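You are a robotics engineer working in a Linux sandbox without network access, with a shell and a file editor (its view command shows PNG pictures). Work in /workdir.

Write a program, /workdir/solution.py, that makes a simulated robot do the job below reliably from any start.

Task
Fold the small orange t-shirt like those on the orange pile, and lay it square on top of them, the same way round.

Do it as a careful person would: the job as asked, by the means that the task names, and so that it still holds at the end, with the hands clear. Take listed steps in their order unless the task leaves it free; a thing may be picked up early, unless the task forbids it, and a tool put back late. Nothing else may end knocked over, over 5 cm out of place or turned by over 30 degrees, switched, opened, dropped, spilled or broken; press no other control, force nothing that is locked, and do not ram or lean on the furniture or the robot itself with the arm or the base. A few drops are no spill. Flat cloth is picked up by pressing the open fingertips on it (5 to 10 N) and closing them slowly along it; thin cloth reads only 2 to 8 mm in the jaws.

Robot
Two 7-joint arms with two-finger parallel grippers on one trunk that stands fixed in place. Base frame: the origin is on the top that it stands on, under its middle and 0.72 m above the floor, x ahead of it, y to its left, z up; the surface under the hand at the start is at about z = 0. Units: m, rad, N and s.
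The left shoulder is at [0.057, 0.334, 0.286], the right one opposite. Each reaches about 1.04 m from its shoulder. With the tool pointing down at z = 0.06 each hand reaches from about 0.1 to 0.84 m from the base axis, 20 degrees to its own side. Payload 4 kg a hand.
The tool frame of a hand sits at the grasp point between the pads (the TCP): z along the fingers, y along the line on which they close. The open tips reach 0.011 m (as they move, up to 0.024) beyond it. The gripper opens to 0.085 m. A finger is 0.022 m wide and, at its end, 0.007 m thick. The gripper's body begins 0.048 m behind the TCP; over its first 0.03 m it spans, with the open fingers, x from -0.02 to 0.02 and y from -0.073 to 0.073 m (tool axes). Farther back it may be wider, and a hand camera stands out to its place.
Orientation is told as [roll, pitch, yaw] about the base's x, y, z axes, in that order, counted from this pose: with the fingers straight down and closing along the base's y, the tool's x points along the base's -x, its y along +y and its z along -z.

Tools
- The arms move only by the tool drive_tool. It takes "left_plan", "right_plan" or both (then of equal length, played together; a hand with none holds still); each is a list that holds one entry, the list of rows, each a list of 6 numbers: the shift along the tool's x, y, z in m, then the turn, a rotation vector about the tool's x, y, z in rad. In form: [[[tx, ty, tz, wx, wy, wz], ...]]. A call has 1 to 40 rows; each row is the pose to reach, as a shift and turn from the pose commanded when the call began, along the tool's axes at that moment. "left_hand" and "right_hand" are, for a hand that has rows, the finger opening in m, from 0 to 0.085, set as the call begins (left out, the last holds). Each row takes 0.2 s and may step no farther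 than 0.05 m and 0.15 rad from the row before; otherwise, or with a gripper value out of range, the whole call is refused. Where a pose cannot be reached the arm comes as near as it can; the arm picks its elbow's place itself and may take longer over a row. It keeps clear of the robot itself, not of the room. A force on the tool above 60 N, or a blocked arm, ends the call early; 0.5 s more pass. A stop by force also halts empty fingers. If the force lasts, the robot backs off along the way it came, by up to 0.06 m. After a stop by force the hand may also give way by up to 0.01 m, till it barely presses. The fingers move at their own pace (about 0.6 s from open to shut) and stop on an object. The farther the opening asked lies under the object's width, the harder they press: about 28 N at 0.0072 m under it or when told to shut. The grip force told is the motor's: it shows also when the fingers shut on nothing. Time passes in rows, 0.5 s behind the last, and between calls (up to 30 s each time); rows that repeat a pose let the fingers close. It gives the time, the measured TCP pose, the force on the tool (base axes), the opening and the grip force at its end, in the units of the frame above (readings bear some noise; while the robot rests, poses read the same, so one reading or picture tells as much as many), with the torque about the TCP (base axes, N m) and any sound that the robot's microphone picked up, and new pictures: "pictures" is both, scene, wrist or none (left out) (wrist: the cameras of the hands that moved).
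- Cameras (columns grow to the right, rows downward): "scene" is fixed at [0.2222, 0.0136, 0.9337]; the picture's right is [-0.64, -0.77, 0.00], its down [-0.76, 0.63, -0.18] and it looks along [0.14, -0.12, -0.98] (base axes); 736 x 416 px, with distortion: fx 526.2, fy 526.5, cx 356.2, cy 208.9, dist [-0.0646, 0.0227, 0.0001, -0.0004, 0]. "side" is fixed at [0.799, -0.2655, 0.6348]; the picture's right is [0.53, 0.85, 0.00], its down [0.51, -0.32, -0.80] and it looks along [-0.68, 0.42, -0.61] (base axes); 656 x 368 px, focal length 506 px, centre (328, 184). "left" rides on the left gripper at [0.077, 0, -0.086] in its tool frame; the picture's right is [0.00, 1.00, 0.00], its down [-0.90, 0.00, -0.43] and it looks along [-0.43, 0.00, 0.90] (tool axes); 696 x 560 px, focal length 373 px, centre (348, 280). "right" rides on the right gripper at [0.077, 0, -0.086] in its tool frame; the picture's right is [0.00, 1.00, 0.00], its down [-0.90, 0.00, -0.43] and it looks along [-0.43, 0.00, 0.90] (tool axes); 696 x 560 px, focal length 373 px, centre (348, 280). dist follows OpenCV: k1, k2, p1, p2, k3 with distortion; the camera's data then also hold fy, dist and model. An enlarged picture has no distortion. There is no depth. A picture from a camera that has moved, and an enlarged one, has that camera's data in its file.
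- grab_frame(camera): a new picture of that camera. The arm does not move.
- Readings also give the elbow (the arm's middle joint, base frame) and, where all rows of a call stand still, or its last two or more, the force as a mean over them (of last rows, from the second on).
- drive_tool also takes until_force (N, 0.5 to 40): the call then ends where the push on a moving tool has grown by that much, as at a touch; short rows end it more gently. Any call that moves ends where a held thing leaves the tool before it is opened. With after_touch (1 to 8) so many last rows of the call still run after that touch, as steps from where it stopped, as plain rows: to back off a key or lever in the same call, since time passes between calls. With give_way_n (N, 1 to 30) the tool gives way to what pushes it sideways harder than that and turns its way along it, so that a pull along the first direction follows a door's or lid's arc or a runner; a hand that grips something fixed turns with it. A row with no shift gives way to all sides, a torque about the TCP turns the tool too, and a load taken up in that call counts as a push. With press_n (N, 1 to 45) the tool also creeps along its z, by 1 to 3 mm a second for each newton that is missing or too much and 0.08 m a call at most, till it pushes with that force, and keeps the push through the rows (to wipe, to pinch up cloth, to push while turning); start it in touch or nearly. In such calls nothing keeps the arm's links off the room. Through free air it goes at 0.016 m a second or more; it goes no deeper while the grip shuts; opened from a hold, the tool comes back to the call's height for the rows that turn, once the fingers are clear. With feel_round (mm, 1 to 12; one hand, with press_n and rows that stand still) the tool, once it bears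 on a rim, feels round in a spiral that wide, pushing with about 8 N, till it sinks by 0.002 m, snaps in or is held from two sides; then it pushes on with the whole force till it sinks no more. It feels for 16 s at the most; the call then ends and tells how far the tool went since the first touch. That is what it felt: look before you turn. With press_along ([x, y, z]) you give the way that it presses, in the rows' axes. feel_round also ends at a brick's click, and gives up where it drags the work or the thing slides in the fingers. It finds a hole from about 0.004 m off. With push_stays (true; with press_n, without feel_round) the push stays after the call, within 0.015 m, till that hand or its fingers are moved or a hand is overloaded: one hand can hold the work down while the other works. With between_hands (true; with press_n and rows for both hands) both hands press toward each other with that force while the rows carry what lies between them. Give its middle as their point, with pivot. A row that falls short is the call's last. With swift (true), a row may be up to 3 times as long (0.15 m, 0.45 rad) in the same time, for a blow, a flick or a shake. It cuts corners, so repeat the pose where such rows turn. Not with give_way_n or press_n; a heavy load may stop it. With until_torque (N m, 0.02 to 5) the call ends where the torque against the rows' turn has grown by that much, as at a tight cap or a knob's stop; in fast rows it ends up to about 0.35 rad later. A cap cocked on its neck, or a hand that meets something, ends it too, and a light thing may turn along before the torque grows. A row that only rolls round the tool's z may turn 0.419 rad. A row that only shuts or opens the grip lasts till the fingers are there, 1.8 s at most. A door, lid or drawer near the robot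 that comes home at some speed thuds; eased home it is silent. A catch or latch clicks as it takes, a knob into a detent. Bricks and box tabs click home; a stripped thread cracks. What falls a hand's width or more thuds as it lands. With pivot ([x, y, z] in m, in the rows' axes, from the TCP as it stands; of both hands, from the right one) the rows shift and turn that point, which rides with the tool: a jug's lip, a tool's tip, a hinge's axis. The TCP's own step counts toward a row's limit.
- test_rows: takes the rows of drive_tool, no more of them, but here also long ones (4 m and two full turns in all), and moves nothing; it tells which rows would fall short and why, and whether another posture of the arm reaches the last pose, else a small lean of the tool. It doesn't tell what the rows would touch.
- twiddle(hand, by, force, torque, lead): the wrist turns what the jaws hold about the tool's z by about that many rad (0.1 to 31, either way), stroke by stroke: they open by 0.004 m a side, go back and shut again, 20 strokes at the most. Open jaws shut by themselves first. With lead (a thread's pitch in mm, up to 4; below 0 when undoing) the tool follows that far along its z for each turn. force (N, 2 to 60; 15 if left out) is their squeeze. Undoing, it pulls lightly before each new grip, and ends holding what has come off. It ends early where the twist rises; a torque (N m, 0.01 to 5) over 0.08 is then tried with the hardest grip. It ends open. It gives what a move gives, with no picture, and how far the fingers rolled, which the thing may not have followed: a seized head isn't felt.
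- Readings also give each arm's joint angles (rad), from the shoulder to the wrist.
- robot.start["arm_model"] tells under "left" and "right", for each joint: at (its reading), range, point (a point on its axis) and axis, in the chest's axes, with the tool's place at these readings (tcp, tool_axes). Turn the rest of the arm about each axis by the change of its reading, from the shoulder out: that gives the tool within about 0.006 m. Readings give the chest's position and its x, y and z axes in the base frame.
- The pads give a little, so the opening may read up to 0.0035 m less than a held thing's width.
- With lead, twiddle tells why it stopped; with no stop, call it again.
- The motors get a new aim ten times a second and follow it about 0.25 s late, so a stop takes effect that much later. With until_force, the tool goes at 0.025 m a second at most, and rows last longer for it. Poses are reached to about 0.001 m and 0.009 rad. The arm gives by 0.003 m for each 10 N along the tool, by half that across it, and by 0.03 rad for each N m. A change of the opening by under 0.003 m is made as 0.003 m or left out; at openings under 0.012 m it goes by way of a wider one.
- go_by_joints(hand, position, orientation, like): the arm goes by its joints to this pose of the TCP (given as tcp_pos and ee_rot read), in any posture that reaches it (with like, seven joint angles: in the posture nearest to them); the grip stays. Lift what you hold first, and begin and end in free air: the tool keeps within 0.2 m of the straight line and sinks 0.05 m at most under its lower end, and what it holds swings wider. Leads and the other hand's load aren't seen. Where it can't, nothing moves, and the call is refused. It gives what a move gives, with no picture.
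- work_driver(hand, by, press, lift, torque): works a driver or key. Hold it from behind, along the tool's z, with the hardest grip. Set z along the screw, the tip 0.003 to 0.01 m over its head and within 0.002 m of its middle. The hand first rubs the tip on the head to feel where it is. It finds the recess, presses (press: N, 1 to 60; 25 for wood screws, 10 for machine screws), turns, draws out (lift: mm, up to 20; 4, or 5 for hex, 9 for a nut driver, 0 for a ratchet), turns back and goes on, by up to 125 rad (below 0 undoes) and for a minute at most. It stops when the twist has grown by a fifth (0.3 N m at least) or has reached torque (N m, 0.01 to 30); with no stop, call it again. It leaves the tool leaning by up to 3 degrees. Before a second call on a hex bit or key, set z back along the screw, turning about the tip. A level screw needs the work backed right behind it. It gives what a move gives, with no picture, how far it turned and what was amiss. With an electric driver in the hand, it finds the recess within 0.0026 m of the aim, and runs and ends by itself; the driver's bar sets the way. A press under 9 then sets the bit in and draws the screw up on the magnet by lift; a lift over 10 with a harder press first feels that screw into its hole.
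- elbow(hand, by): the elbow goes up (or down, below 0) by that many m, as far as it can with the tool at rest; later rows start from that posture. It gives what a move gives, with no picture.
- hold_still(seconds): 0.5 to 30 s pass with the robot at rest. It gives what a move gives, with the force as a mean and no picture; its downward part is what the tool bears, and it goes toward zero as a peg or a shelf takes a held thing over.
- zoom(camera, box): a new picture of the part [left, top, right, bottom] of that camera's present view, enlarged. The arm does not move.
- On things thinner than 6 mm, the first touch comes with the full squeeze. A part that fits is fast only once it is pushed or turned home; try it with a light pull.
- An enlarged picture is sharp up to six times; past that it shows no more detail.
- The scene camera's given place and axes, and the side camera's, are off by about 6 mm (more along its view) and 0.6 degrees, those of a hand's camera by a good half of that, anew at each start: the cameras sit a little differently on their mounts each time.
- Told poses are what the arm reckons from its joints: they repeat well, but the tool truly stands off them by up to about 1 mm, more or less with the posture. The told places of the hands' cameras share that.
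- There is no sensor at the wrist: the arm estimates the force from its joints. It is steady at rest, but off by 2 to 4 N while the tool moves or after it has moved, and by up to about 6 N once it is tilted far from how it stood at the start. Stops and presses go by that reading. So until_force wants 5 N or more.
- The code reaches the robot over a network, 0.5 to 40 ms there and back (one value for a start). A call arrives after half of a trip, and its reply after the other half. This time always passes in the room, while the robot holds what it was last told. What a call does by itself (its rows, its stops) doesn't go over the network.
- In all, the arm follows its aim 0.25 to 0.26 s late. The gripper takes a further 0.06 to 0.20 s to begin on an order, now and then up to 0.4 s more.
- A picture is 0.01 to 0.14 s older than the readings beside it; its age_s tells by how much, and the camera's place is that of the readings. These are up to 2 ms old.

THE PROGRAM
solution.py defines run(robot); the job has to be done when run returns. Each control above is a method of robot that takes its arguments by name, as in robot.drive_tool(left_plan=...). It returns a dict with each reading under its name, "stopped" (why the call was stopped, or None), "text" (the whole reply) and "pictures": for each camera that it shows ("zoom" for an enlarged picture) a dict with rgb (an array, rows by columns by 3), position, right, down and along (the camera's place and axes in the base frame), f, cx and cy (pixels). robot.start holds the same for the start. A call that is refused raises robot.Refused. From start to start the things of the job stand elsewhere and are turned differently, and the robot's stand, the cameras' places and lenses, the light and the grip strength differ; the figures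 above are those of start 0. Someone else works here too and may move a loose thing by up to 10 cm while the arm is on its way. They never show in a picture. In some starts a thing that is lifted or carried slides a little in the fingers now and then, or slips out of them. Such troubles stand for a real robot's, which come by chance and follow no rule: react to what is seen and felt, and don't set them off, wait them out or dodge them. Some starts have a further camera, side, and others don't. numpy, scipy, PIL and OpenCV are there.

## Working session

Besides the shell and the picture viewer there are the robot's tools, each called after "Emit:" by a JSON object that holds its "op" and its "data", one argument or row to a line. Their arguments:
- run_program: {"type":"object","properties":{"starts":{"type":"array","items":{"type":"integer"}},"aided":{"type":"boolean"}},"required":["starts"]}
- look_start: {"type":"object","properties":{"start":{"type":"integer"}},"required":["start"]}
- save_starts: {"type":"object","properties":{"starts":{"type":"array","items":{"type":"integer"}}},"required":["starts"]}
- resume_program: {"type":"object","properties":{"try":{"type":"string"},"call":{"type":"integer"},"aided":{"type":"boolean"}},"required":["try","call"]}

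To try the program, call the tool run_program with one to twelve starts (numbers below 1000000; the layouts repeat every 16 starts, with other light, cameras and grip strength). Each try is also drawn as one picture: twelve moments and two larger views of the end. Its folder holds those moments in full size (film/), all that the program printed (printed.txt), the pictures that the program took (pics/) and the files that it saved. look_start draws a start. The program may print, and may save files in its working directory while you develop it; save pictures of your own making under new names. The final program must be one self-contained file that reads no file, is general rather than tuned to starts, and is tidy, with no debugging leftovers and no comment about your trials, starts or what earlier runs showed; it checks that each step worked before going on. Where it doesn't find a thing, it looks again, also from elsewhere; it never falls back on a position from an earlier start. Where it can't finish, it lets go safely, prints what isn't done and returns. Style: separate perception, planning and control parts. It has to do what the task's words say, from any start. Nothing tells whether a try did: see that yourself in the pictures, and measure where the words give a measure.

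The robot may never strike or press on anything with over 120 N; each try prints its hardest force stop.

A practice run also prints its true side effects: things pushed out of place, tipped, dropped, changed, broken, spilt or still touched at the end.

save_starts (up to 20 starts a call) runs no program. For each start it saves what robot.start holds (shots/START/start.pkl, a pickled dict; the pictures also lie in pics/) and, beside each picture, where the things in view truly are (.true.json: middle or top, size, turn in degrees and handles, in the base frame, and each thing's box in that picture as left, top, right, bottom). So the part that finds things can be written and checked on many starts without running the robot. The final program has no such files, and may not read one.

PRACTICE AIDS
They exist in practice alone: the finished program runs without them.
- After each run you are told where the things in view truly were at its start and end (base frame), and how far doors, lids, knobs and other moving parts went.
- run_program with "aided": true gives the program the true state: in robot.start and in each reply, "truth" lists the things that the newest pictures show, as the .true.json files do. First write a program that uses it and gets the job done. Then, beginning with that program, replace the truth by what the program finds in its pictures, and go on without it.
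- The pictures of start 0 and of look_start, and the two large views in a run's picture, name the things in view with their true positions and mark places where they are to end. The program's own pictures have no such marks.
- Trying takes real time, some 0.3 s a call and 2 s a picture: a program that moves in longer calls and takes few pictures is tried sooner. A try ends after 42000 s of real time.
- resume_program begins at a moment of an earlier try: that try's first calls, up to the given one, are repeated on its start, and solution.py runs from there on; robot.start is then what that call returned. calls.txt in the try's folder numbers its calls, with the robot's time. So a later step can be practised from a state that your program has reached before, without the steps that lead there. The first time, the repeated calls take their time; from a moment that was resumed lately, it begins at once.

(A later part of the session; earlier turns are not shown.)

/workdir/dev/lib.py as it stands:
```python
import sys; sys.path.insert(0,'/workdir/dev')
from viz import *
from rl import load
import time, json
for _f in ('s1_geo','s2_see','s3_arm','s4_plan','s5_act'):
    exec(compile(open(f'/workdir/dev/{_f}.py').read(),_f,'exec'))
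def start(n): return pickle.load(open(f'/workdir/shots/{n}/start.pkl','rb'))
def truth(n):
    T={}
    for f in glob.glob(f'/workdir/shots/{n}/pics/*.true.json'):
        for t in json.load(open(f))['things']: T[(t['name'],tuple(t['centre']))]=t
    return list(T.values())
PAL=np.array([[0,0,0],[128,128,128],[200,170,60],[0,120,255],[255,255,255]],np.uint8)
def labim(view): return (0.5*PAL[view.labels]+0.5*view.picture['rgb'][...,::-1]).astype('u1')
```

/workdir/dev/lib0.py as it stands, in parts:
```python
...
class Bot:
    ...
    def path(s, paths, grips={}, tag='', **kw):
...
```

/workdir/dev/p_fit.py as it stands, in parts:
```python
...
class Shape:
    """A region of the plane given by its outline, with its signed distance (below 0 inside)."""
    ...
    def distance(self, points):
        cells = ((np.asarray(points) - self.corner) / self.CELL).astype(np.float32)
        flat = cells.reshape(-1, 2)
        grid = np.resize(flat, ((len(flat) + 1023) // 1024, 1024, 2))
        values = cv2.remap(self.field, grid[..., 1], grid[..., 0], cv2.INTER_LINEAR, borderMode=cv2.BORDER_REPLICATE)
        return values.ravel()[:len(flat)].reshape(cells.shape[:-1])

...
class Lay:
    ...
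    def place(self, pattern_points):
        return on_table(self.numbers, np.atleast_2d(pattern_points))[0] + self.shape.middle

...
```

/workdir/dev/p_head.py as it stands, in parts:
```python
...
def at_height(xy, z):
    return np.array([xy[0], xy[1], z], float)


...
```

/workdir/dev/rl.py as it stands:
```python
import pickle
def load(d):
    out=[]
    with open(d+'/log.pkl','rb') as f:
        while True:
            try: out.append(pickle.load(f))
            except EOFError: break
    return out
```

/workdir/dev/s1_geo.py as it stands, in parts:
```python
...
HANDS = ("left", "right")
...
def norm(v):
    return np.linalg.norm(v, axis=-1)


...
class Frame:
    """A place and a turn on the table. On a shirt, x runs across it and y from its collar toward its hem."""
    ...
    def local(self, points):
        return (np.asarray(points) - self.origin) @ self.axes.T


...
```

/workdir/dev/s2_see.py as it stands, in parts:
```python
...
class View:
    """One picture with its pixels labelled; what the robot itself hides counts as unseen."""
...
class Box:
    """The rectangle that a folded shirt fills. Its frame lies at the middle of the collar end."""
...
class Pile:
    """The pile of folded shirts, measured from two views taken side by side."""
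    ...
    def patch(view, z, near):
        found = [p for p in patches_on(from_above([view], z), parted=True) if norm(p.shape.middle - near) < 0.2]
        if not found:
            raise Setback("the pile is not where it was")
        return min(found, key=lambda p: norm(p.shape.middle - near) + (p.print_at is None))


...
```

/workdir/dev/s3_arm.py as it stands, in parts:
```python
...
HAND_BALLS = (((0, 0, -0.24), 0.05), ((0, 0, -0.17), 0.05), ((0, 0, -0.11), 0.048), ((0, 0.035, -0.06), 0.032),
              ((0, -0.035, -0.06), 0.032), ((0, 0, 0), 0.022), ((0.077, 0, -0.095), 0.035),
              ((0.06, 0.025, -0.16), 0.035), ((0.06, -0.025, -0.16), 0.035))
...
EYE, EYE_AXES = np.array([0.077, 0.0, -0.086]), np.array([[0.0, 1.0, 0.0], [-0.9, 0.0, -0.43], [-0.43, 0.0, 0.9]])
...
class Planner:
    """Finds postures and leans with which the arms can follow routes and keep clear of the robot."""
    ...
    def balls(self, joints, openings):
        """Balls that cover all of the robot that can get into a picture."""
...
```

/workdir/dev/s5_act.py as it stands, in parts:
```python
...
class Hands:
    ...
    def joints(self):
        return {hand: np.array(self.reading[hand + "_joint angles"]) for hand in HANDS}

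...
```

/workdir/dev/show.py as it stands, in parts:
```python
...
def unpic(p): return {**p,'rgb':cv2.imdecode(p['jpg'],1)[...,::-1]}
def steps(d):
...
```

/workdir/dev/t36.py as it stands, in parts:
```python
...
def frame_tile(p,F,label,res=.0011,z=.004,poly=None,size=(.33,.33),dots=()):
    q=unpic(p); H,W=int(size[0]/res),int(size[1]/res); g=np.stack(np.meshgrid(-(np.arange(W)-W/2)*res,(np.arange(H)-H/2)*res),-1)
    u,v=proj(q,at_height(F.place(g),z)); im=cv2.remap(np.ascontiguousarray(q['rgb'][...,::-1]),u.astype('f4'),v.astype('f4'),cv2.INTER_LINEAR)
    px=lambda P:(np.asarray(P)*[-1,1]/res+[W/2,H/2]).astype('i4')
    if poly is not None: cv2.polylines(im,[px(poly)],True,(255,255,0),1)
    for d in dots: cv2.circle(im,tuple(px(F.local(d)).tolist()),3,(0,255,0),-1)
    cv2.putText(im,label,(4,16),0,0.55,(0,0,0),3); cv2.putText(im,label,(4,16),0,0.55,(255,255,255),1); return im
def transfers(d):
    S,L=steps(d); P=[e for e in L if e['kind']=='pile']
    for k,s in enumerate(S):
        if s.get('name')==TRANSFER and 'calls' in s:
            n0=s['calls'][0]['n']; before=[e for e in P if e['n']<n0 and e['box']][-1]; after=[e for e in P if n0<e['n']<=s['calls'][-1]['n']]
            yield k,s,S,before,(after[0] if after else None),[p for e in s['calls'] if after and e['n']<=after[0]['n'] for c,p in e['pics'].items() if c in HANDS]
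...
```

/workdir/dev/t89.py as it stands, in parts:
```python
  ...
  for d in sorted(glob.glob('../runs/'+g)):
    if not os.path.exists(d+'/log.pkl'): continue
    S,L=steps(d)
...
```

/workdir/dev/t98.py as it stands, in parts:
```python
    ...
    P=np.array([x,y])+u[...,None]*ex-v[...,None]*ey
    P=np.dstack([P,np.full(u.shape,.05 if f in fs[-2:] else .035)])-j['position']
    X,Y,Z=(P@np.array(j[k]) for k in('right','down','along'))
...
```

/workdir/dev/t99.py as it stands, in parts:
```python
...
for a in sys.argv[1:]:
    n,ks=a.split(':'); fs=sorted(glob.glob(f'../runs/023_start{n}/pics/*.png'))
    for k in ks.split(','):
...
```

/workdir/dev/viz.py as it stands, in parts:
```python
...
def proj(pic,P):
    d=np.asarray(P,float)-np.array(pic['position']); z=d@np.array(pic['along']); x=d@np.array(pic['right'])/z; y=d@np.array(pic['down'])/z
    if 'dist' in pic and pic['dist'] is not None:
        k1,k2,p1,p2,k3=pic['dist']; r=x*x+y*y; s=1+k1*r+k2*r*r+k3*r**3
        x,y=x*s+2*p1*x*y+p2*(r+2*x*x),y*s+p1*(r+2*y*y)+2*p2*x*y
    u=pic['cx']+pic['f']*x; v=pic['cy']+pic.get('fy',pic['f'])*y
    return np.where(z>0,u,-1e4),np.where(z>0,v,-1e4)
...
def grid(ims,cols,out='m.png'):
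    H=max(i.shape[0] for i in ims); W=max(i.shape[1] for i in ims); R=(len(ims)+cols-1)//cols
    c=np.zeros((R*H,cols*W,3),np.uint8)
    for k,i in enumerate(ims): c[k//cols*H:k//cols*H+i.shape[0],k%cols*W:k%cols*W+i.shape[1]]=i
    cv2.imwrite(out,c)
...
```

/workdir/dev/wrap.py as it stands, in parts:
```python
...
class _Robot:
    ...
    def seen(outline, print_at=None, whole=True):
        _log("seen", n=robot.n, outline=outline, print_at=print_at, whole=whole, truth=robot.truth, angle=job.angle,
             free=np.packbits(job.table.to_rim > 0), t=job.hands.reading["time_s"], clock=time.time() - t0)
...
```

View /workdir/m.png

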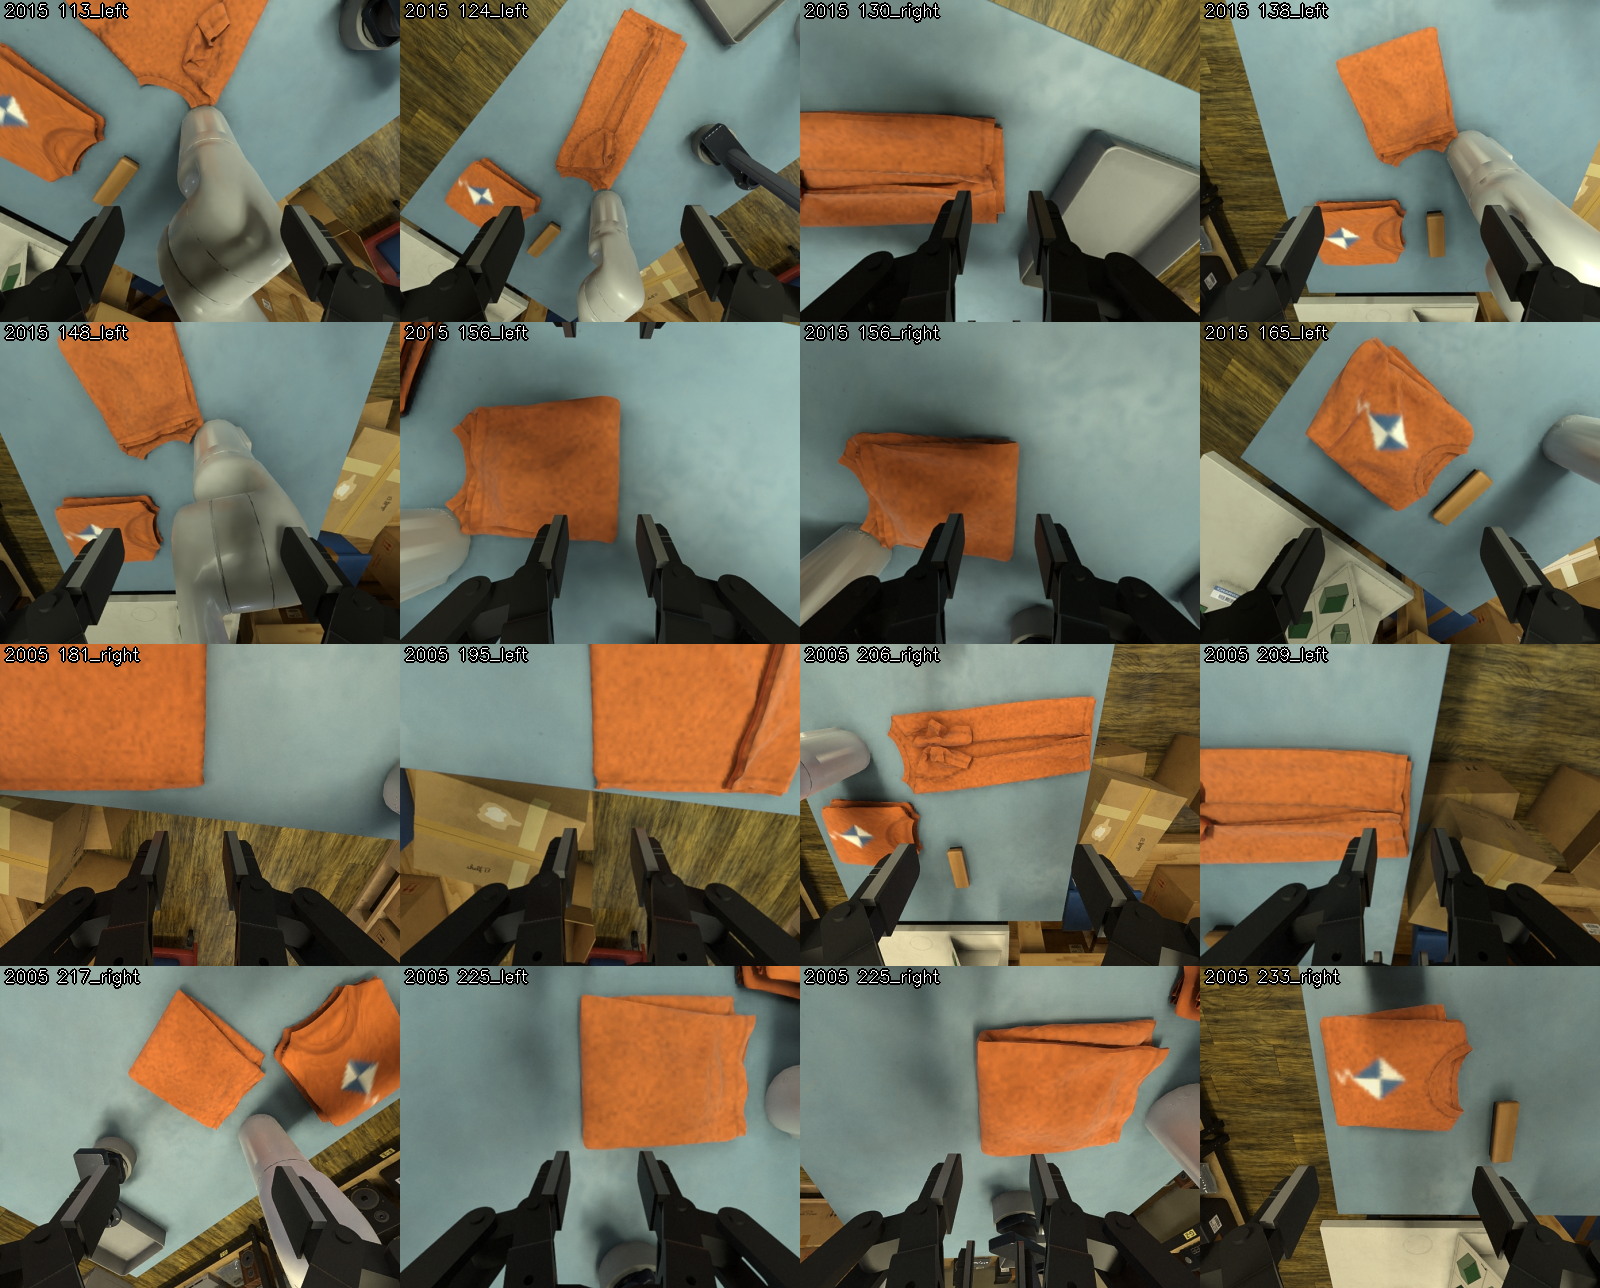

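```bash
cd /workdir; for d in runs/023_*; do echo $d $(stat -c %y $d/film.png | cut -c12-19) $(wc -l < $d/calls.txt); done; ls runs | sed 's/_start.*//' | uniq -c | tr '\n' ' '; cat dev/show.py | cut -c1-260; cat dev/t85.py | cut -c1-260
```

```text
runs/023_start2000 00:00:00 142
runs/023_start2002 00:00:00 129
runs/023_start2003 00:00:00 333
runs/023_start2005 00:00:00 192
runs/023_start2006 00:00:00 100
runs/023_start2007 00:00:00 106
runs/023_start2008 00:00:00 129
runs/023_start2010 00:00:00 417
runs/023_start2011 00:00:00 198
runs/023_start2012 00:00:00 109
runs/023_start2013 00:00:00 115
runs/023_start2015 00:00:00 131
      1 003       1 004       3 005       5 006      12 007       1 008      12 009       1 010       1 011      12 012      12 013      12 014       6 017      12 018      12 019       1 020      12 021      12 022      12 023 """show.py out dirs...: one row a run, one tile a step (outline on a rectified picture, with the plan)"""
from lib import *
def unpic(p): return {**p,'rgb':cv2.imdecode(p['jpg'],1)[...,::-1]}
def steps(d):
    L=load(d); out=[]; pics=[]
    for e in L:
        if e['kind']=='call':
            for c,p in e['pics'].items():
                if c in HANDS: pics.append(p)
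            if out and 'name' in out[-1]: out[-1].setdefault('calls',[]).append(e)
        if e['kind']=='seen': out.append({**e,'pics':pics[-3:]})
        if e['kind']=='plan': out[-1].update(e)
        if e['kind']=='setback' and out: out[-1]['setback']=e['text']
    return out,L
def tile(s,label,res=0.0028,size=(0.64,0.64),plan=True):
    o=s['outline']; c=(o.min(0)+o.max(0))/2
    best=min(s['pics'][::-1],key=lambda p:-np.mean([(u>0)&(u<696)&(v>0)&(v<560) for u,v in [proj(p,at_height(o,0))]])-0.3*(p is s['pics'][-1])*0+0.02*(s['pics'][::-1].index(p) if False else [id(q) for q in s['pics'][::-1]].index(id(p))))
    im=top(unpic(best),s.get('truth') if plan else None,c,size,res,label=label); H,W=im.shape[:2]
    px=lambda p:np.stack([W/2-(np.asarray(p)[...,1]-c[1])/res,H/2-(np.asarray(p)[...,0]-c[0])/res],-1).astype('i4')
    if plan:
        cv2.polylines(im,[px(o)],True,(255,255,0),1)
        for h,rt in s.get('routes',{}).items():
            col=(0,255,0) if h=='left' else (255,0,255); cv2.polylines(im,[px(rt[:,:2])],False,col,1); cv2.circle(im,tuple(px(rt[0,:2]).tolist()),4,col,-1)
    return im
if __name__=='__main__':
    rows=[]
    for d in sys.argv[1:]:
        S,L=steps(d); n=d.split('start')[-1][-6:]
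        rows.append([tile(s,f"{n}.{k} {s.get('short',s.get('name','')).replace('fold ','').replace('the ','').replace('lay it ','')[:8]}{' !' if 'setback' in s else ''}") for k,s in enumerate(S)])
    C=min(8,max(map(len,rows))); ims=[]
    for r in rows: ims+=r+[r[0]*0]*(-len(r)%C)
    grid(ims,C,'/workdir/m.png')
"""t85.py batch starts: every pile measurement against the truth"""
from show import *
for n in sys.argv[2:]:
    L=load(f'../runs/{sys.argv[1]}_start{n}')
    for e in L:
        if e['kind']=='pile':
            t=[x for x in (e['truth'] or []) if 'pile' in str(x.get('name'))] if isinstance(e['truth'],list) else e['truth']
            b=e['box']
            print(n,e['n'],'top %.3f'%e['top'],b and ('mid %s ang %.0f %.3f x %.3f out %.3f'%(Frame(*b[:2]).place([0,b[3]/2]).round(3),np.degrees(b[1]),b[2],b[3],b[4])),'print',e['print_at'].round(3),[(x['name'],x.get('middle',x.get('top')),x.get('turn')) for 
```

```bash
cd /workdir/dev; export OMP_NUM_THREADS=1 OPENBLAS_NUM_THREADS=1; cat lib.py | cut -c1-200
cat > t100.py <<'E'
"""collect (pile views, stack views) of every transfer into stacks.pkl"""
from t36 import *
import json,glob,os,pickle
out=[]
for d in sorted(glob.glob('../runs/0[12][0-9]_start*')):
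    b,n=d.split('/')[-1].split('_start')
    if int(b)<17 or not os.path.exists(d+'/log.pkl'): continue
    try:
        S,L=steps(d)
        calls=[e for e in L if e['kind']=='call']; P=[e for e in L if e['kind']=='pile']
        def views(pe):
            r=[(e,c,p) for e in calls if e['n']<=pe['n'] for c,p in e['pics'].items() if c in HANDS][-2:]
            return [dict(pic=p,r=e['r']) for e,c,p in r]
        start=[e for e in L if e['kind']=='start'][0]['r']
        for k,s,S,before,after,pics in transfers(d):
            if after: out.append(dict(name=f'{b}/{n}.{k}',start=start,before=views(before),after=views(after),near=np.asarray(before['print_at']),routes=s['routes'],packet=s['pics'][-1],outline=s['outline'],angle=s['angle']))
    except Exception as e: print(d,repr(e))
T={2000:(.465,.335),2002:(.425,.42),2003:(.46,.379),2005:(.221,-.466),2006:(.425,.356),2007:(.474,.35),2008:(.459,.359),2010:(.47,.328),2011:(.465,.289),2012:(.463,.391),2013:(.47,.376),2015:(.304,.544)}
def rd(f):
    j=json.load(open(f[:-4]+'.json')); return dict(pic={**j,'jpg':cv2.imencode('.png',cv2.imread(f))[1]},r=None)
for n,xy in T.items():
    fs=sorted(glob.glob(f'../runs/023_start{n}/pics/*.png')); J=[json.load(open(f[:-4]+'.json')) for f in fs]
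    pairs=[i for i in range(len(fs)-1) if fs[i][-8:]==fs[i+1][-8:] and abs(norm(np.subtract(J[i]['position'],J[i+1]['position']))-.13)<.004 and norm(np.subtract(J[i]['along'],J[i+1]['along']))<.02]
    for a,b in zip(pairs,pairs[1:]):
        if b-a==4: out.append(dict(name=f'023/{n}.{b}',start=None,before=[rd(fs[a]),rd(fs[a+1])],after=[rd(fs[b]),rd(fs[b+1])],near=np.array(xy)))
pickle.dump(out,open('stacks.pkl','wb')); print(len(out),[o['name'] for o in out])
E
time python t100.py
```

```text
import sys; sys.path.insert(0,'/workdir/dev')
from viz import *
from rl import load
import time, json
for _f in ('s1_geo','s2_see','s3_arm','s4_plan','s5_act'):
    exec(compile(open(f'/workdir/dev/{_f}.py').read(),_f,'exec'))
def start(n): return pickle.load(open(f'/workdir/shots/{n}/start.pkl','rb'))
def truth(n):
    T={}
    for f in glob.glob(f'/workdir/shots/{n}/pics/*.true.json'):
        for t in json.load(open(f))['things']: T[(t['name'],tuple(t['centre']))]=t
    return list(T.values())
PAL=np.array([[0,0,0],[128,128,128],[200,170,60],[0,120,255],[255,255,255]],np.uint8)
def labim(view): return (0.5*PAL[view.labels]+0.5*view.picture['rgb'][...,::-1]).astype('u1')
62 ['018/1003.9', '018/1005.8', '018/1008.11', '018/1011.18', '018/1015.7', '018/1017.10', '018/1018.7', '018/1022.14', '018/1023.7', '018/1025.11', '018/1026.7', '019/1105.16', '019/1106.14', '019/1108.11', '019/1110.16', '019/1112.15', '019/1116.17', '019/1117.10', '019/1117.20', '019/1118.10', '019/1119.15', '021/1104.12', '021/1203.9', '021/1207.15', '021/1209.8', '021/1209.27', '021/1210.7', '021/1211.17', '021/1215.7', '021/1215.21', '021/1221.10', '021/1221.25', '021/1231.7', '021/1237.18', '021/1253.8', '022/1297.9', '022/1298.34', '022/1300.10', '022/1301.9', '022/1302.8', '022/1304.9', '022/1305.8', '022/1308.11',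 '022/1309.13', '022/1310.7', '022/1317.8', '022/1333.9', '023/2000.44', '023/2002.38', '023/2003.55', '023/2003.93', '023/2005.56', '023/2006.32', '023/2007.34', '023/2008.41', '023/2010.34', '023/2010.63', '023/2010.119', '023/2011.56', '023/2012.34', '023/2013.36', '023/2015.42']
real	0m7.788s
user	0m4.612s
sys	0m1.119s
```

```bash
cd /workdir/dev; export OMP_NUM_THREADS=1 OPENBLAS_NUM_THREADS=1
cat > st.py <<'E'
from t36 import *
import pickle
_pl={}
FING=np.array([(0,s*(.0425+o),z,r) for s in(-1,1) for o,z,r in((0.004,0.008,0.016),(0.006,-0.006,0.017),(0.008,-0.022,0.02))]+[(*o,r) for o,r in HAND_BALLS if r>.025])
def mkview(v,st):
    p=unpic(v['pic'])
    if v['r'] is not None:
        pl=Planner(st,None); r=v['r']
        return View(p,*pl.balls({h:np.array(r[h+'_joint angles']) for h in HANDS},{h:r[h+'_width'] for h in HANDS}))
    A=np.array([p[k] for k in('right','down','along')]); tool=A.T@np.linalg.inv(EYE_AXES.T); tcp=np.array(p['position'])-tool@EYE
    return View(p,tcp+FING[:,:3]@tool.T,FING[:,3])
def data():
    for o in pickle.load(open('stacks.pkl','rb')):
        try:
            o['bv']=[mkview(v,o['start']) for v in o['before']]; o['av']=[mkview(v,o['start']) for v in o['after']]
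            o['pile']=Pile(o['bv'],o['near']); o['stack']=Pile(o['av'],o['near']); yield o
        except Exception as e: print(o['name'],repr(e))
E
cat > t101.py <<'E'
from st import *
ims=[]
for o in data():
    b=o['pile'].box; w,l=b.width,b.length; n=int(o['name'][4:8])
    ims.append(frame_tile(o['after'][0]['pic'],Frame(b.middle,b.frame.angle),f"{o['name'][1:]} L{n%16}",.0013,o['stack'].top-.01,[[-w/2,-l/2],[w/2,-l/2],[w/2,l/2],[-w/2,l/2]],size=(.3,.27)))
grid(ims[:32],8,'/workdir/m.png'); grid(ims[32:],8,'/workdir/m2.png')
E
time python t101.py
```

```text
Traceback (most recent call last):
  File "/workdir/dev/t101.py", line 4, in <module>
    b=o['pile'].box; w,l=b.width,b.length; n=int(o['name'][4:8])
                         ^^^^^^^
AttributeError: 'NoneType' object has no attribute 'width'

real	0m14.348s
user	0m13.245s
sys	0m1.061s
```

View /workdir/m.png

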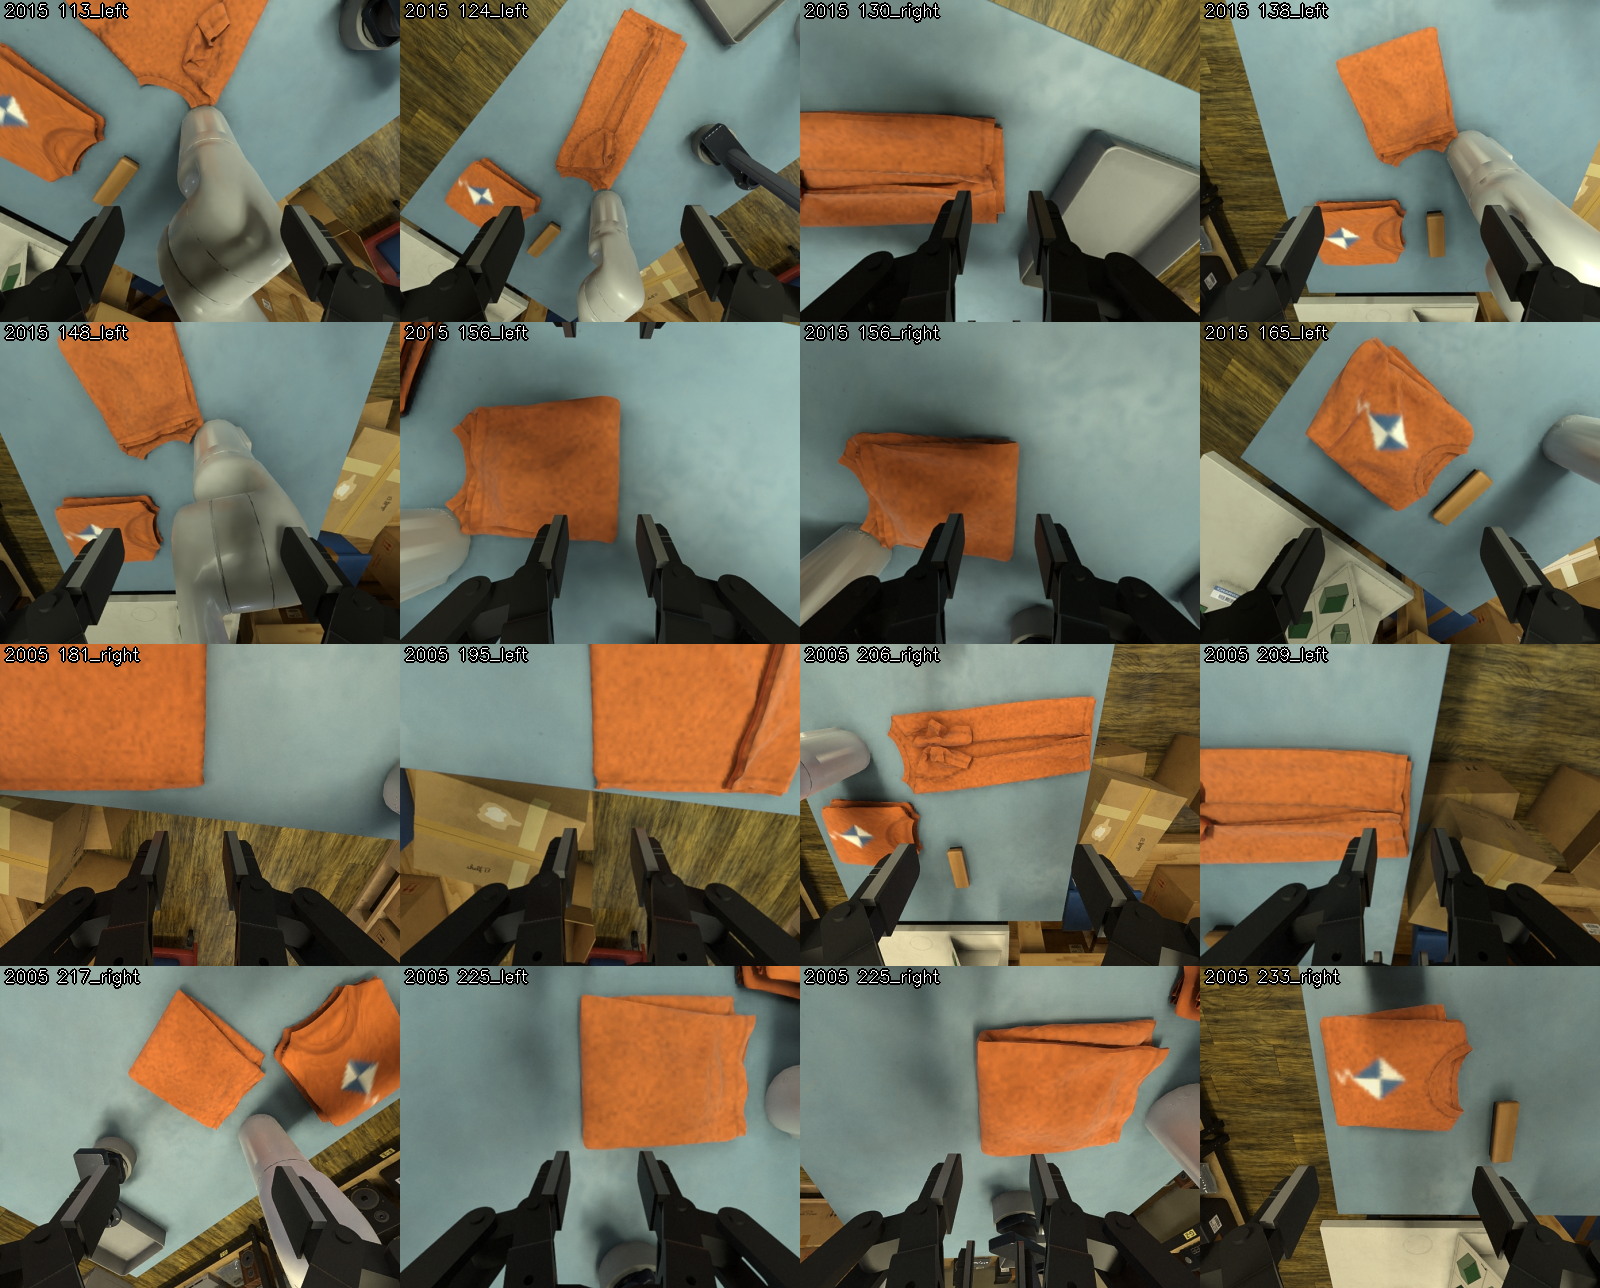

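View /workdir/m2.png

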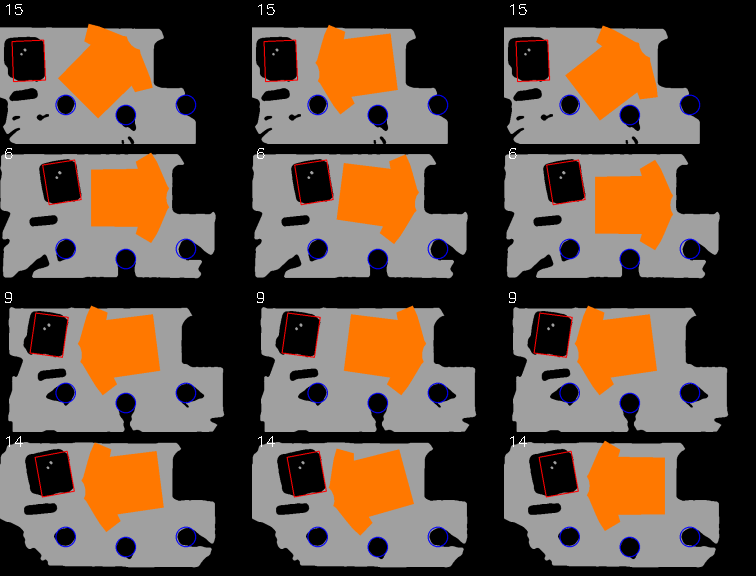

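```bash
cd /workdir/dev; export OMP_NUM_THREADS=1 OPENBLAS_NUM_THREADS=1
sed -i "s/o\['stack'\]=Pile(o\['av'\],o\['near'\]); yield o/o['stack']=Pile(o['av'],o['near']); o['pile'].box.width; yield o/" st.py; time python t101.py
```

```text
018/1025.11 AttributeError("'NoneType' object has no attribute 'width'")
021/1221.10 Setback('the print on the pile does not show in full')
021/1221.25 Setback('the print on the pile does not show in full')
real	1m22.984s
user	1m17.722s
sys	0m5.431s
```

View /workdir/m.png

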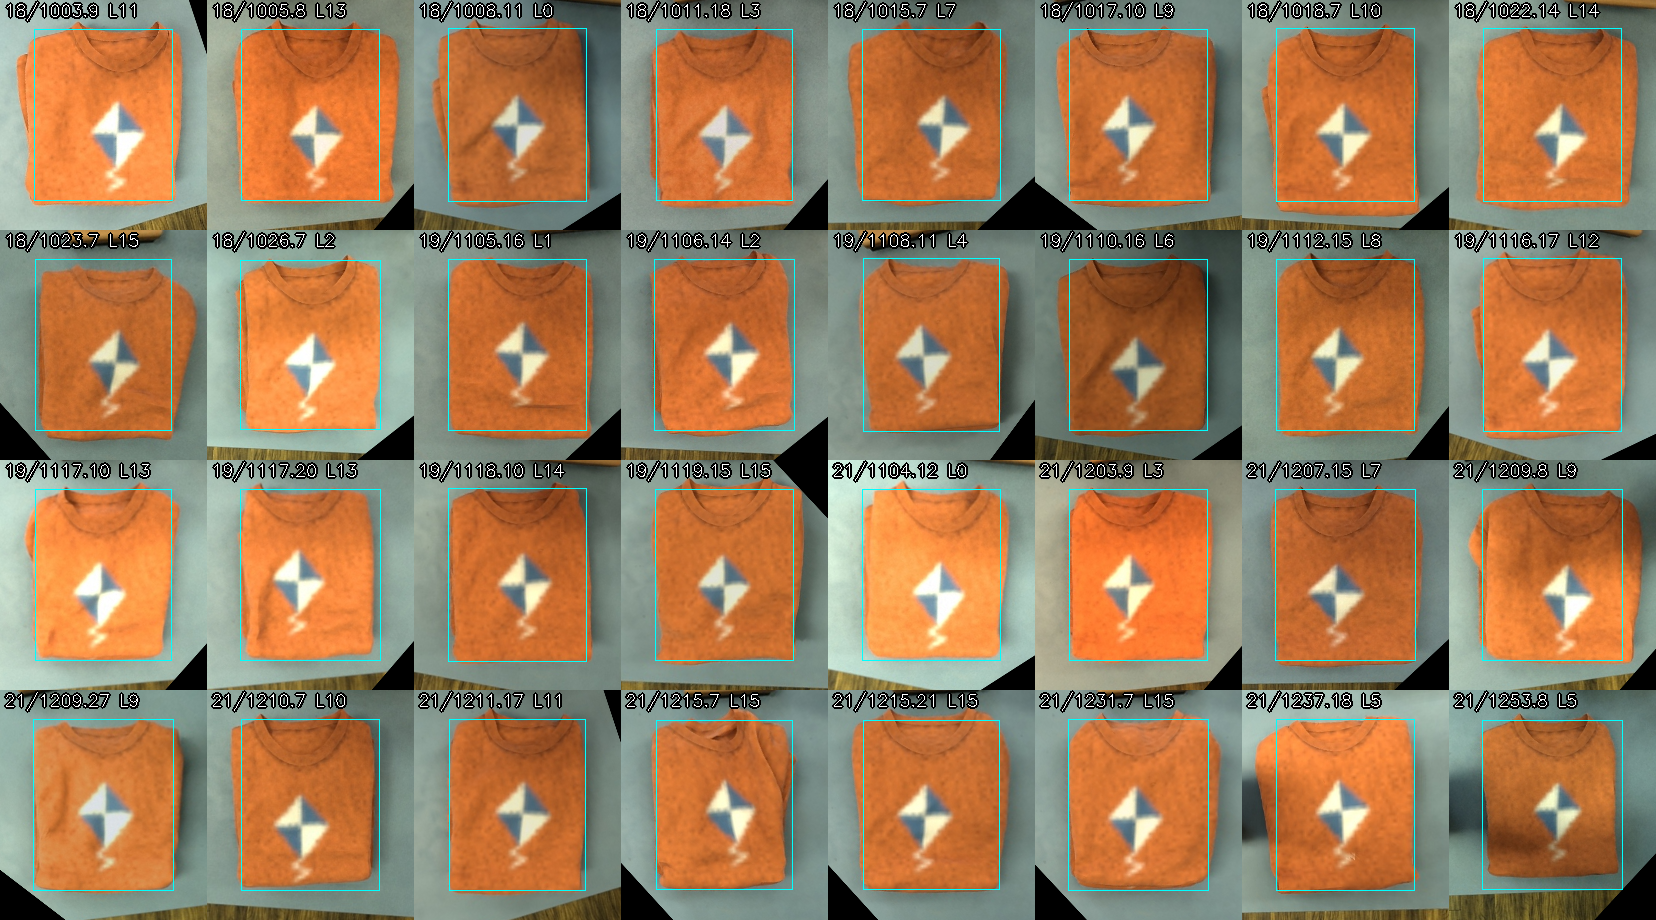

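View /workdir/m2.png

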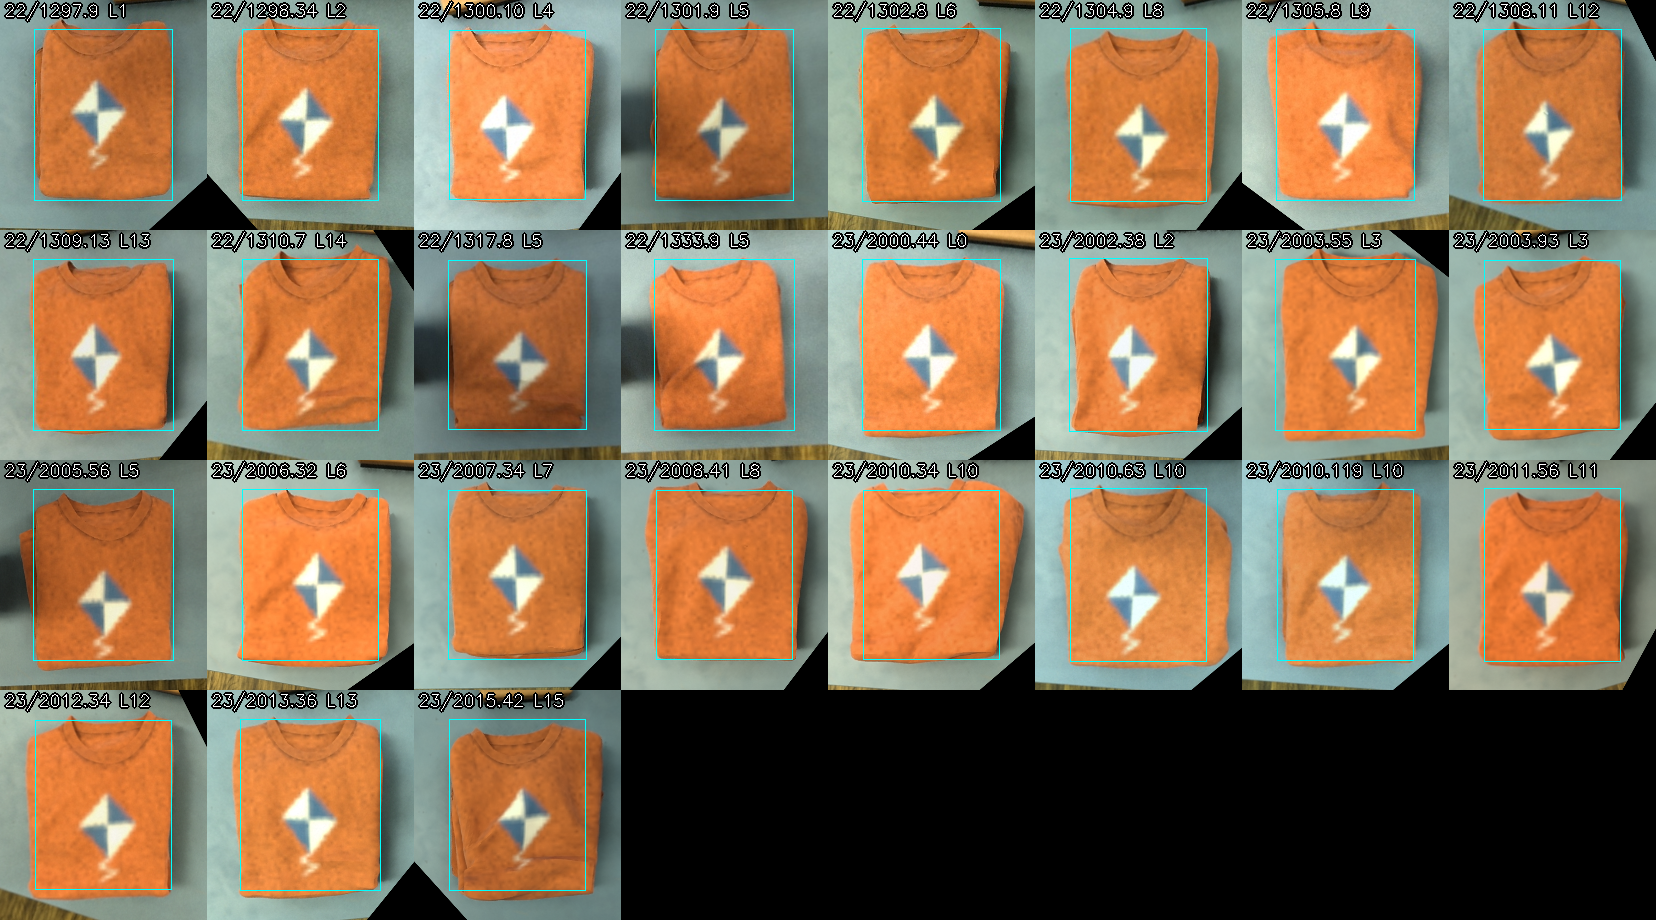

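```bash
cd /workdir/dev; export OMP_NUM_THREADS=1 OPENBLAS_NUM_THREADS=1
cat > t102.py <<'E'
from st import *
R=[]
for o in data():
    b=o['pile'].box; s=o['stack']; F=b.frame
    r=dict(name=o['name'],box=(F.origin,F.angle,b.width,b.length),top=(o['pile'].top,s.top),prints=(o['pile'].print_at,s.print_at),
        outl=(o['pile'].seen.shape.outline,s.seen.shape.outline),out2=Pile.patch(o['av'][1],s.top-.01,o['near']).shape.outline,
        pics=[v.picture for v in o['av']],labels=[v.labels for v in o['av']],bpics=[v.picture for v in o['bv']])
    R.append(r)
pickle.dump(R,open('/tmp/stk.pkl','wb'))
E
python t102.py
cat > t103.py <<'E'
from st import *
R=pickle.load(open('/tmp/stk.pkl','rb')); A=[]
for r in R:
    F=Frame(*r['box'][:2]); w,l=r['box'][2:]; S=Shape(r['outl'][1]); P=Shape(r['outl'][0])
    xs=np.arange(-.16,.16,.001); ys=np.arange(-.04,.29,.001)
    def prof(S):
        ins=S.distance(F.place(np.stack(np.meshgrid(xs,ys),-1)))<0
        return np.where(ins.any(1),xs[ins.argmax(1)],np.nan),np.where(ins.any(1),xs[::-1][ins[:,::-1].argmax(1)],np.nan)
    a,b=prof(S); pa,pb=prof(P); at=lambda y:np.argmin(abs(ys-y))
    top=Box(S,F.angle); before,after=(F.local(x) for x in r['outl']); ov=np.array([before.min(0)-after.min(0),after.max(0)-before.max(0)])
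    wid=[1000*(b-a)[at(y)] for y in(.05,.09,.13,.19)]
    A.append(wid+[1000*np.ptp(after[:,0]),1000*np.ptp(after[:,1])])
    print(r['name'].ljust(13),'pile %3.0f %3.0f'%(1000*w,1000*np.ptp(before[:,0])),'w',np.round(wid),'ext',np.round(1000*np.ptp(after,axis=0)),'ov',np.round(1000*ov.T.ravel()),'so %2.0f'%(1000*top.sticks_out),'h %2.0f'%(1000*(r['top'][1]-r['top'][0])))
A=np.array(A); print(A[-38:].mean(0).round(1),A[-38:].std(0).round(1),np.median(A[-38:],0)); print(A[-27:].mean(0).round(1),A[-27:].std(0).round(1))
E
python t103.py
```

```text
018/1025.11 AttributeError("'NoneType' object has no attribute 'width'")
021/1221.10 Setback('the print on the pile does not show in full')
021/1221.25 Setback('the print on the pile does not show in full')
018/1003.9    pile 180 186 w [211. 205. 196. 190.] ext [214. 236.] ov [ 8. 20.  8.  1.] so 14 h 25
018/1005.8    pile 180 186 w [210. 208. 201. 194.] ext [216. 237.] ov [21.  9. 13. -0.] so  8 h 29
018/1008.11   pile 180 186 w [185. 195. 191. 178.] ext [204. 243.] ov [ 0. 18. 13.  4.] so 12 h 33
018/1011.18   pile 176 183 w [182. 183. 180. 176.] ext [188. 233.] ov [-0.  5.  3.  6.] so  4 h 31
018/1015.7    pile 180 187 w [201. 195. 187. 181.] ext [204. 238.] ov [ 3. 14. 10.  4.] so  9 h 37
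018/1017.10   pile 179 186 w [202. 200. 190. 183.] ext [207. 233.] ov [ 7. 13.  3.  5.] so 10 h 30
018/1018.7    pile 180 187 w [187. 198. 186. 184.] ext [203. 248.] ov [ 1. 16.  5. 15.] so 13 h 34
018/1022.14   pile 180 186 w [202. 205. 198. 196.] ext [209. 236.] ov [16.  6.  1.  8.] so  6 h 24
018/1023.7    pile 178 186 w [192. 199. 191. 177.] ext [204. 227.] ov [26. -8. -9. 10.] so 15 h 34
018/1026.7    pile 181 187 w [182. 182. 179. 168.] ext [187. 227.] ov [-2.  2.  6. -0.] so  4 h 34
019/1105.16   pile 180 184 w [181. 184. 181. 177.] ext [186. 234.] ov [ 4. -2.  2.  8.] so  3 h 37
019/1106.14   pile 182 188 w [172. 171. 174. 173.] ext [181. 238.] ov [-7.  1. 11.  3.] so  6 h 37
019/1108.11   pile 178 186 w [188. 184. 177. 167.] ext [192. 225.] ov [ 6. -0. -1. -3.] so  8 h 38
019/1110.16   pile 180 186 w [190. 187. 181. 177.] ext [193. 234.] ov [-5. 12.  5.  3.] so  7 h 29
019/1112.15   pile 179 187 w [188. 187. 184. 177.] ext [192. 239.] ov [ 8. -3. 11.  4.] so  5 h 41
019/1116.17   pile 180 186 w [186. 194. 188. 177.] ext [201. 245.] ov [ 3. 12. 13.  7.] so 12 h 31
019/1117.10   pile 177 186 w [191. 180. 174. 163.] ext [199. 228.] ov [ 4.  9.  8. -4.] so 15 h 43
019/1117.20   pile 181 187 w [165. 169. 168. 163.] ext [175. 228.] ov [-12.  -1.   8.  -5.] so  5 h 42
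019/1118.10   pile 180 186 w [173. 175. 180. 174.] ext [184. 232.] ov [ 2. -4.  6. -1.] so  4 h 35
019/1119.15   pile 180 186 w [193. 190. 181. 170.] ext [195. 243.] ov [ 8.  1. 19.  1.] so  6 h 36
021/1104.12   pile 180 186 w [184. 182. 176. 168.] ext [187. 227.] ov [ 6. -5.  8. -7.] so  7 h 34
021/1203.9    pile 180 186 w [180. 181. 177. 168.] ext [185. 224.] ov [ 2. -2.  3. -1.] so  5 h 37
021/1207.15   pile 181 187 w [193. 191. 187. 178.] ext [196. 233.] ov [6. 4. 5. 4.] so  6 h 35
021/1209.8    pile 182 188 w [212. 215. 208. 197.] ext [224. 231.] ov [22. 14.  5. -1.] so 16 h 30
021/1209.27   pile 182 188 w [191. 188. 185. 180.] ext [195. 226.] ov [ 9. -2. -0. -1.] so  5 h 33
021/1210.7    pile 179 185 w [181. 181. 178. 170.] ext [186. 229.] ov [ -9.  10.  12. -10.] so  5 h 32
021/1211.17   pile 178 184 w [171. 174. 174. 166.] ext [178. 240.] ov [-4. -2. 14.  2.] so  5 h 37
021/1215.7    pile 177 184 w [183. 173. 164. 164.] ext [185. 234.] ov [-1.  2. 15. -4.] so 15 h 34
021/1215.21   pile 177 185 w [199. 194. 187. 177.] ext [204. 238.] ov [ 7. 11. 16. -1.] so  9 h 27
021/1231.7    pile 181 188 w [193. 189. 187. 177.] ext [196. 229.] ov [10. -2. 10. -5.] so  5 h 32
021/1237.18   pile 180 186 w [200. 196. 188. 181.] ext [210. 229.] ov [-0. 24.  6. -0.] so  9 h 29
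021/1253.8    pile 181 187 w [169. 167. 161. 165.] ext [176. 209.] ov [-11.  -1.   8. -20.] so  4 h 68
022/1297.9    pile 180 185 w [177. 176. 175. 170.] ext [181. 231.] ov [-2. -2. 10. -5.] so  4 h 35
022/1298.34   pile 178 214 w [184. 180. 174. 170.] ext [187. 235.] ov [ -3. -25.  16.  -3.] so  5 h 35
022/1300.10   pile 177 184 w [185. 179. 172. 166.] ext [188. 227.] ov [ 6. -2.  6. -1.] so  8 h 36
022/1301.9    pile 180 186 w [173. 178. 182. 180.] ext [184. 230.] ov [-5.  4. 11. -2.] so  6 h 36
022/1302.8    pile 180 186 w [190. 186. 180. 166.] ext [195. 233.] ov [ 7.  2.  7. -2.] so 11 h 34
022/1304.9    pile 178 186 w [193. 191. 184. 177.] ext [197. 230.] ov [10.  2. -3.  4.] so  8 h 34
022/1305.8    pile 180 186 w [195. 187. 179. 174.] ext [198. 227.] ov [ 4.  9.  7. -4.] so  9 h 30
022/1308.11   pile 179 186 w [186. 186. 183. 179.] ext [192. 237.] ov [-1.  7. 12. -0.] so  5 h 34
022/1309.13   pile 181 186 w [180. 176. 170. 167.] ext [184. 222.] ov [-4.  1. -3.  1.] so  5 h 45
022/1310.7    pile 176 185 w [192. 186. 179. 181.] ext [198. 238.] ov [12.  1. 17. -5.] so  8 h 27
022/1317.8    pile 180 186 w [178. 180. 177. 172.] ext [183. 221.] ov [-1. -1.  2. -2.] so  5 h 40
022/1333.9    pile 182 188 w [164. 163. 164. 164.] ext [175. 219.] ov [-16.   2.   1.  -6.] so  4 h 45
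023/2000.44   pile 180 186 w [181. 182. 176. 169.] ext [188. 233.] ov [-0.  3.  2.  5.] so  7 h 44
023/2002.38   pile 180 187 w [171. 175. 166. 164.] ext [181. 231.] ov [-1. -5.  1.  2.] so  8 h 41
023/2003.55   pile 181 187 w [198. 195. 187. 180.] ext [202. 249.] ov [25. -9. 16. 10.] so  8 h 33
023/2003.93   pile 176 185 w [191. 186. 178. 170.] ext [195. 237.] ov [ 1.  9.  6. 10.] so  9 h 34
023/2005.56   pile 181 187 w [178. 191. 185. 174.] ext [197. 230.] ov [-6. 16. -2.  8.] so 10 h 34
023/2006.32   pile 177 184 w [192. 191. 189. 184.] ext [199. 228.] ov [12.  3.  0.  5.] so  7 h 36
023/2007.34   pile 180 185 w [177. 175. 172. 167.] ext [179. 226.] ov [-1. -5. 10. -6.] so  4 h 37
023/2008.41   pile 177 184 w [207. 197. 189. 183.] ext [209. 230.] ov [15. 10. 11. -3.] so 10 h 30
023/2010.34   pile 177 184 w [218. 210. 198. 142.] ext [223. 238.] ov [27. 13. 16.  1.] so 14 h 23
023/2010.63   pile 178 185 w [207. 218. 209. 202.] ext [224. 236.] ov [27. 11.  3.  5.] so 10 h 36
023/2010.119  pile 178 185 w [176. 174. 175. 169.] ext [180. 237.] ov [  5. -10.   5.   4.] so  4 h 44
023/2011.56   pile 178 186 w [184. 185. 180. 179.] ext [193. 224.] ov [ 4.  3. -6.  2.] so  6 h 34
023/2012.34   pile 176 185 w [186. 186. 180. 177.] ext [190. 243.] ov [-2.  8. 12.  9.] so  5 h 27
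023/2013.36   pile 182 188 w [191. 190. 184. 178.] ext [196. 235.] ov [-0.  8.  4.  7.] so  7 h 34
023/2015.42   pile 178 186 w [194. 192. 189. 183.] ext [198. 227.] ov [17. -4. -5.  9.] so  5 h 38
[187.4 185.9 180.8 173.9 193.5 230.9] [11.9 11.5 10.2  9.9 12.4  7.1] [186.         186.         180.         174.         193.88957219
 230.39569717]
[187.  185.7 180.6 173.6 193.2 231.6] [11.7 11.   9.3 10.2 11.8  6.7]
```

```bash
cd /workdir/dev; export OMP_NUM_THREADS=1 OPENBLAS_NUM_THREADS=1
cat > t104.py <<'E'
from st import *
R=pickle.load(open('/tmp/stk.pkl','rb')); ims=[]
def warp(p,im,pts,z):
    u,v=proj(p,at_height(pts,z)); return cv2.remap(im,u.astype('f4'),v.astype('f4'),cv2.INTER_LINEAR)
def grain(p):
    g=np.log(p['rgb'].astype('f4').sum(2)+10); return cv2.GaussianBlur(g,(0,0),.8)-cv2.GaussianBlur(g,(0,0),3)
def relief(pics,pts,levels,s=5):
    G=[grain(p) for p in pics]; C=[]; bl=lambda a:cv2.GaussianBlur(a,(0,0),s)
    for z in levels:
        a,b=(warp(p,g,pts,z) for p,g in zip(pics,G)); a,b=(x/np.sqrt(cv2.GaussianBlur(x*x,(0,0),3)+1e-6) for x in(a,b)); C.append(bl(a*b))
    C=np.array(C); return levels[C.argmax(0)],C.max(0)
sel=[r for r in R if r['name'][:3] in('023',) or r['name'] in('021/1215.7','019/1105.16','022/1310.7','022/1333.9','019/1117.20','021/1253.8','022/1309.13','018/1008.11','021/1209.27')]
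for r in sel:
    F=Frame(*r['box'][:2]); res=.0013
    pts=F.place(np.stack(np.meshgrid(-np.arange(-.13,.13,res),np.arange(-.03,.26,res)),-1))
    h,c=relief(r['pics'],pts,np.arange(0.02,.11,.001))
    im=cv2.applyColorMap(np.clip((h-.035)/.06*255,0,255).astype('u1'),cv2.COLORMAP_TURBO); im[c<.25]=0
    cv2.putText(im,r['name'][1:]+' %.0f %.0f'%(1000*r['top'][0],1000*r['top'][1]),(4,16),0,0.5,(255,255,255),2); ims.append(im)
grid(ims,8,'/workdir/m.png')
E
time python t104.py
```

```text
real	0m13.466s
user	0m12.687s
sys	0m0.721s
```

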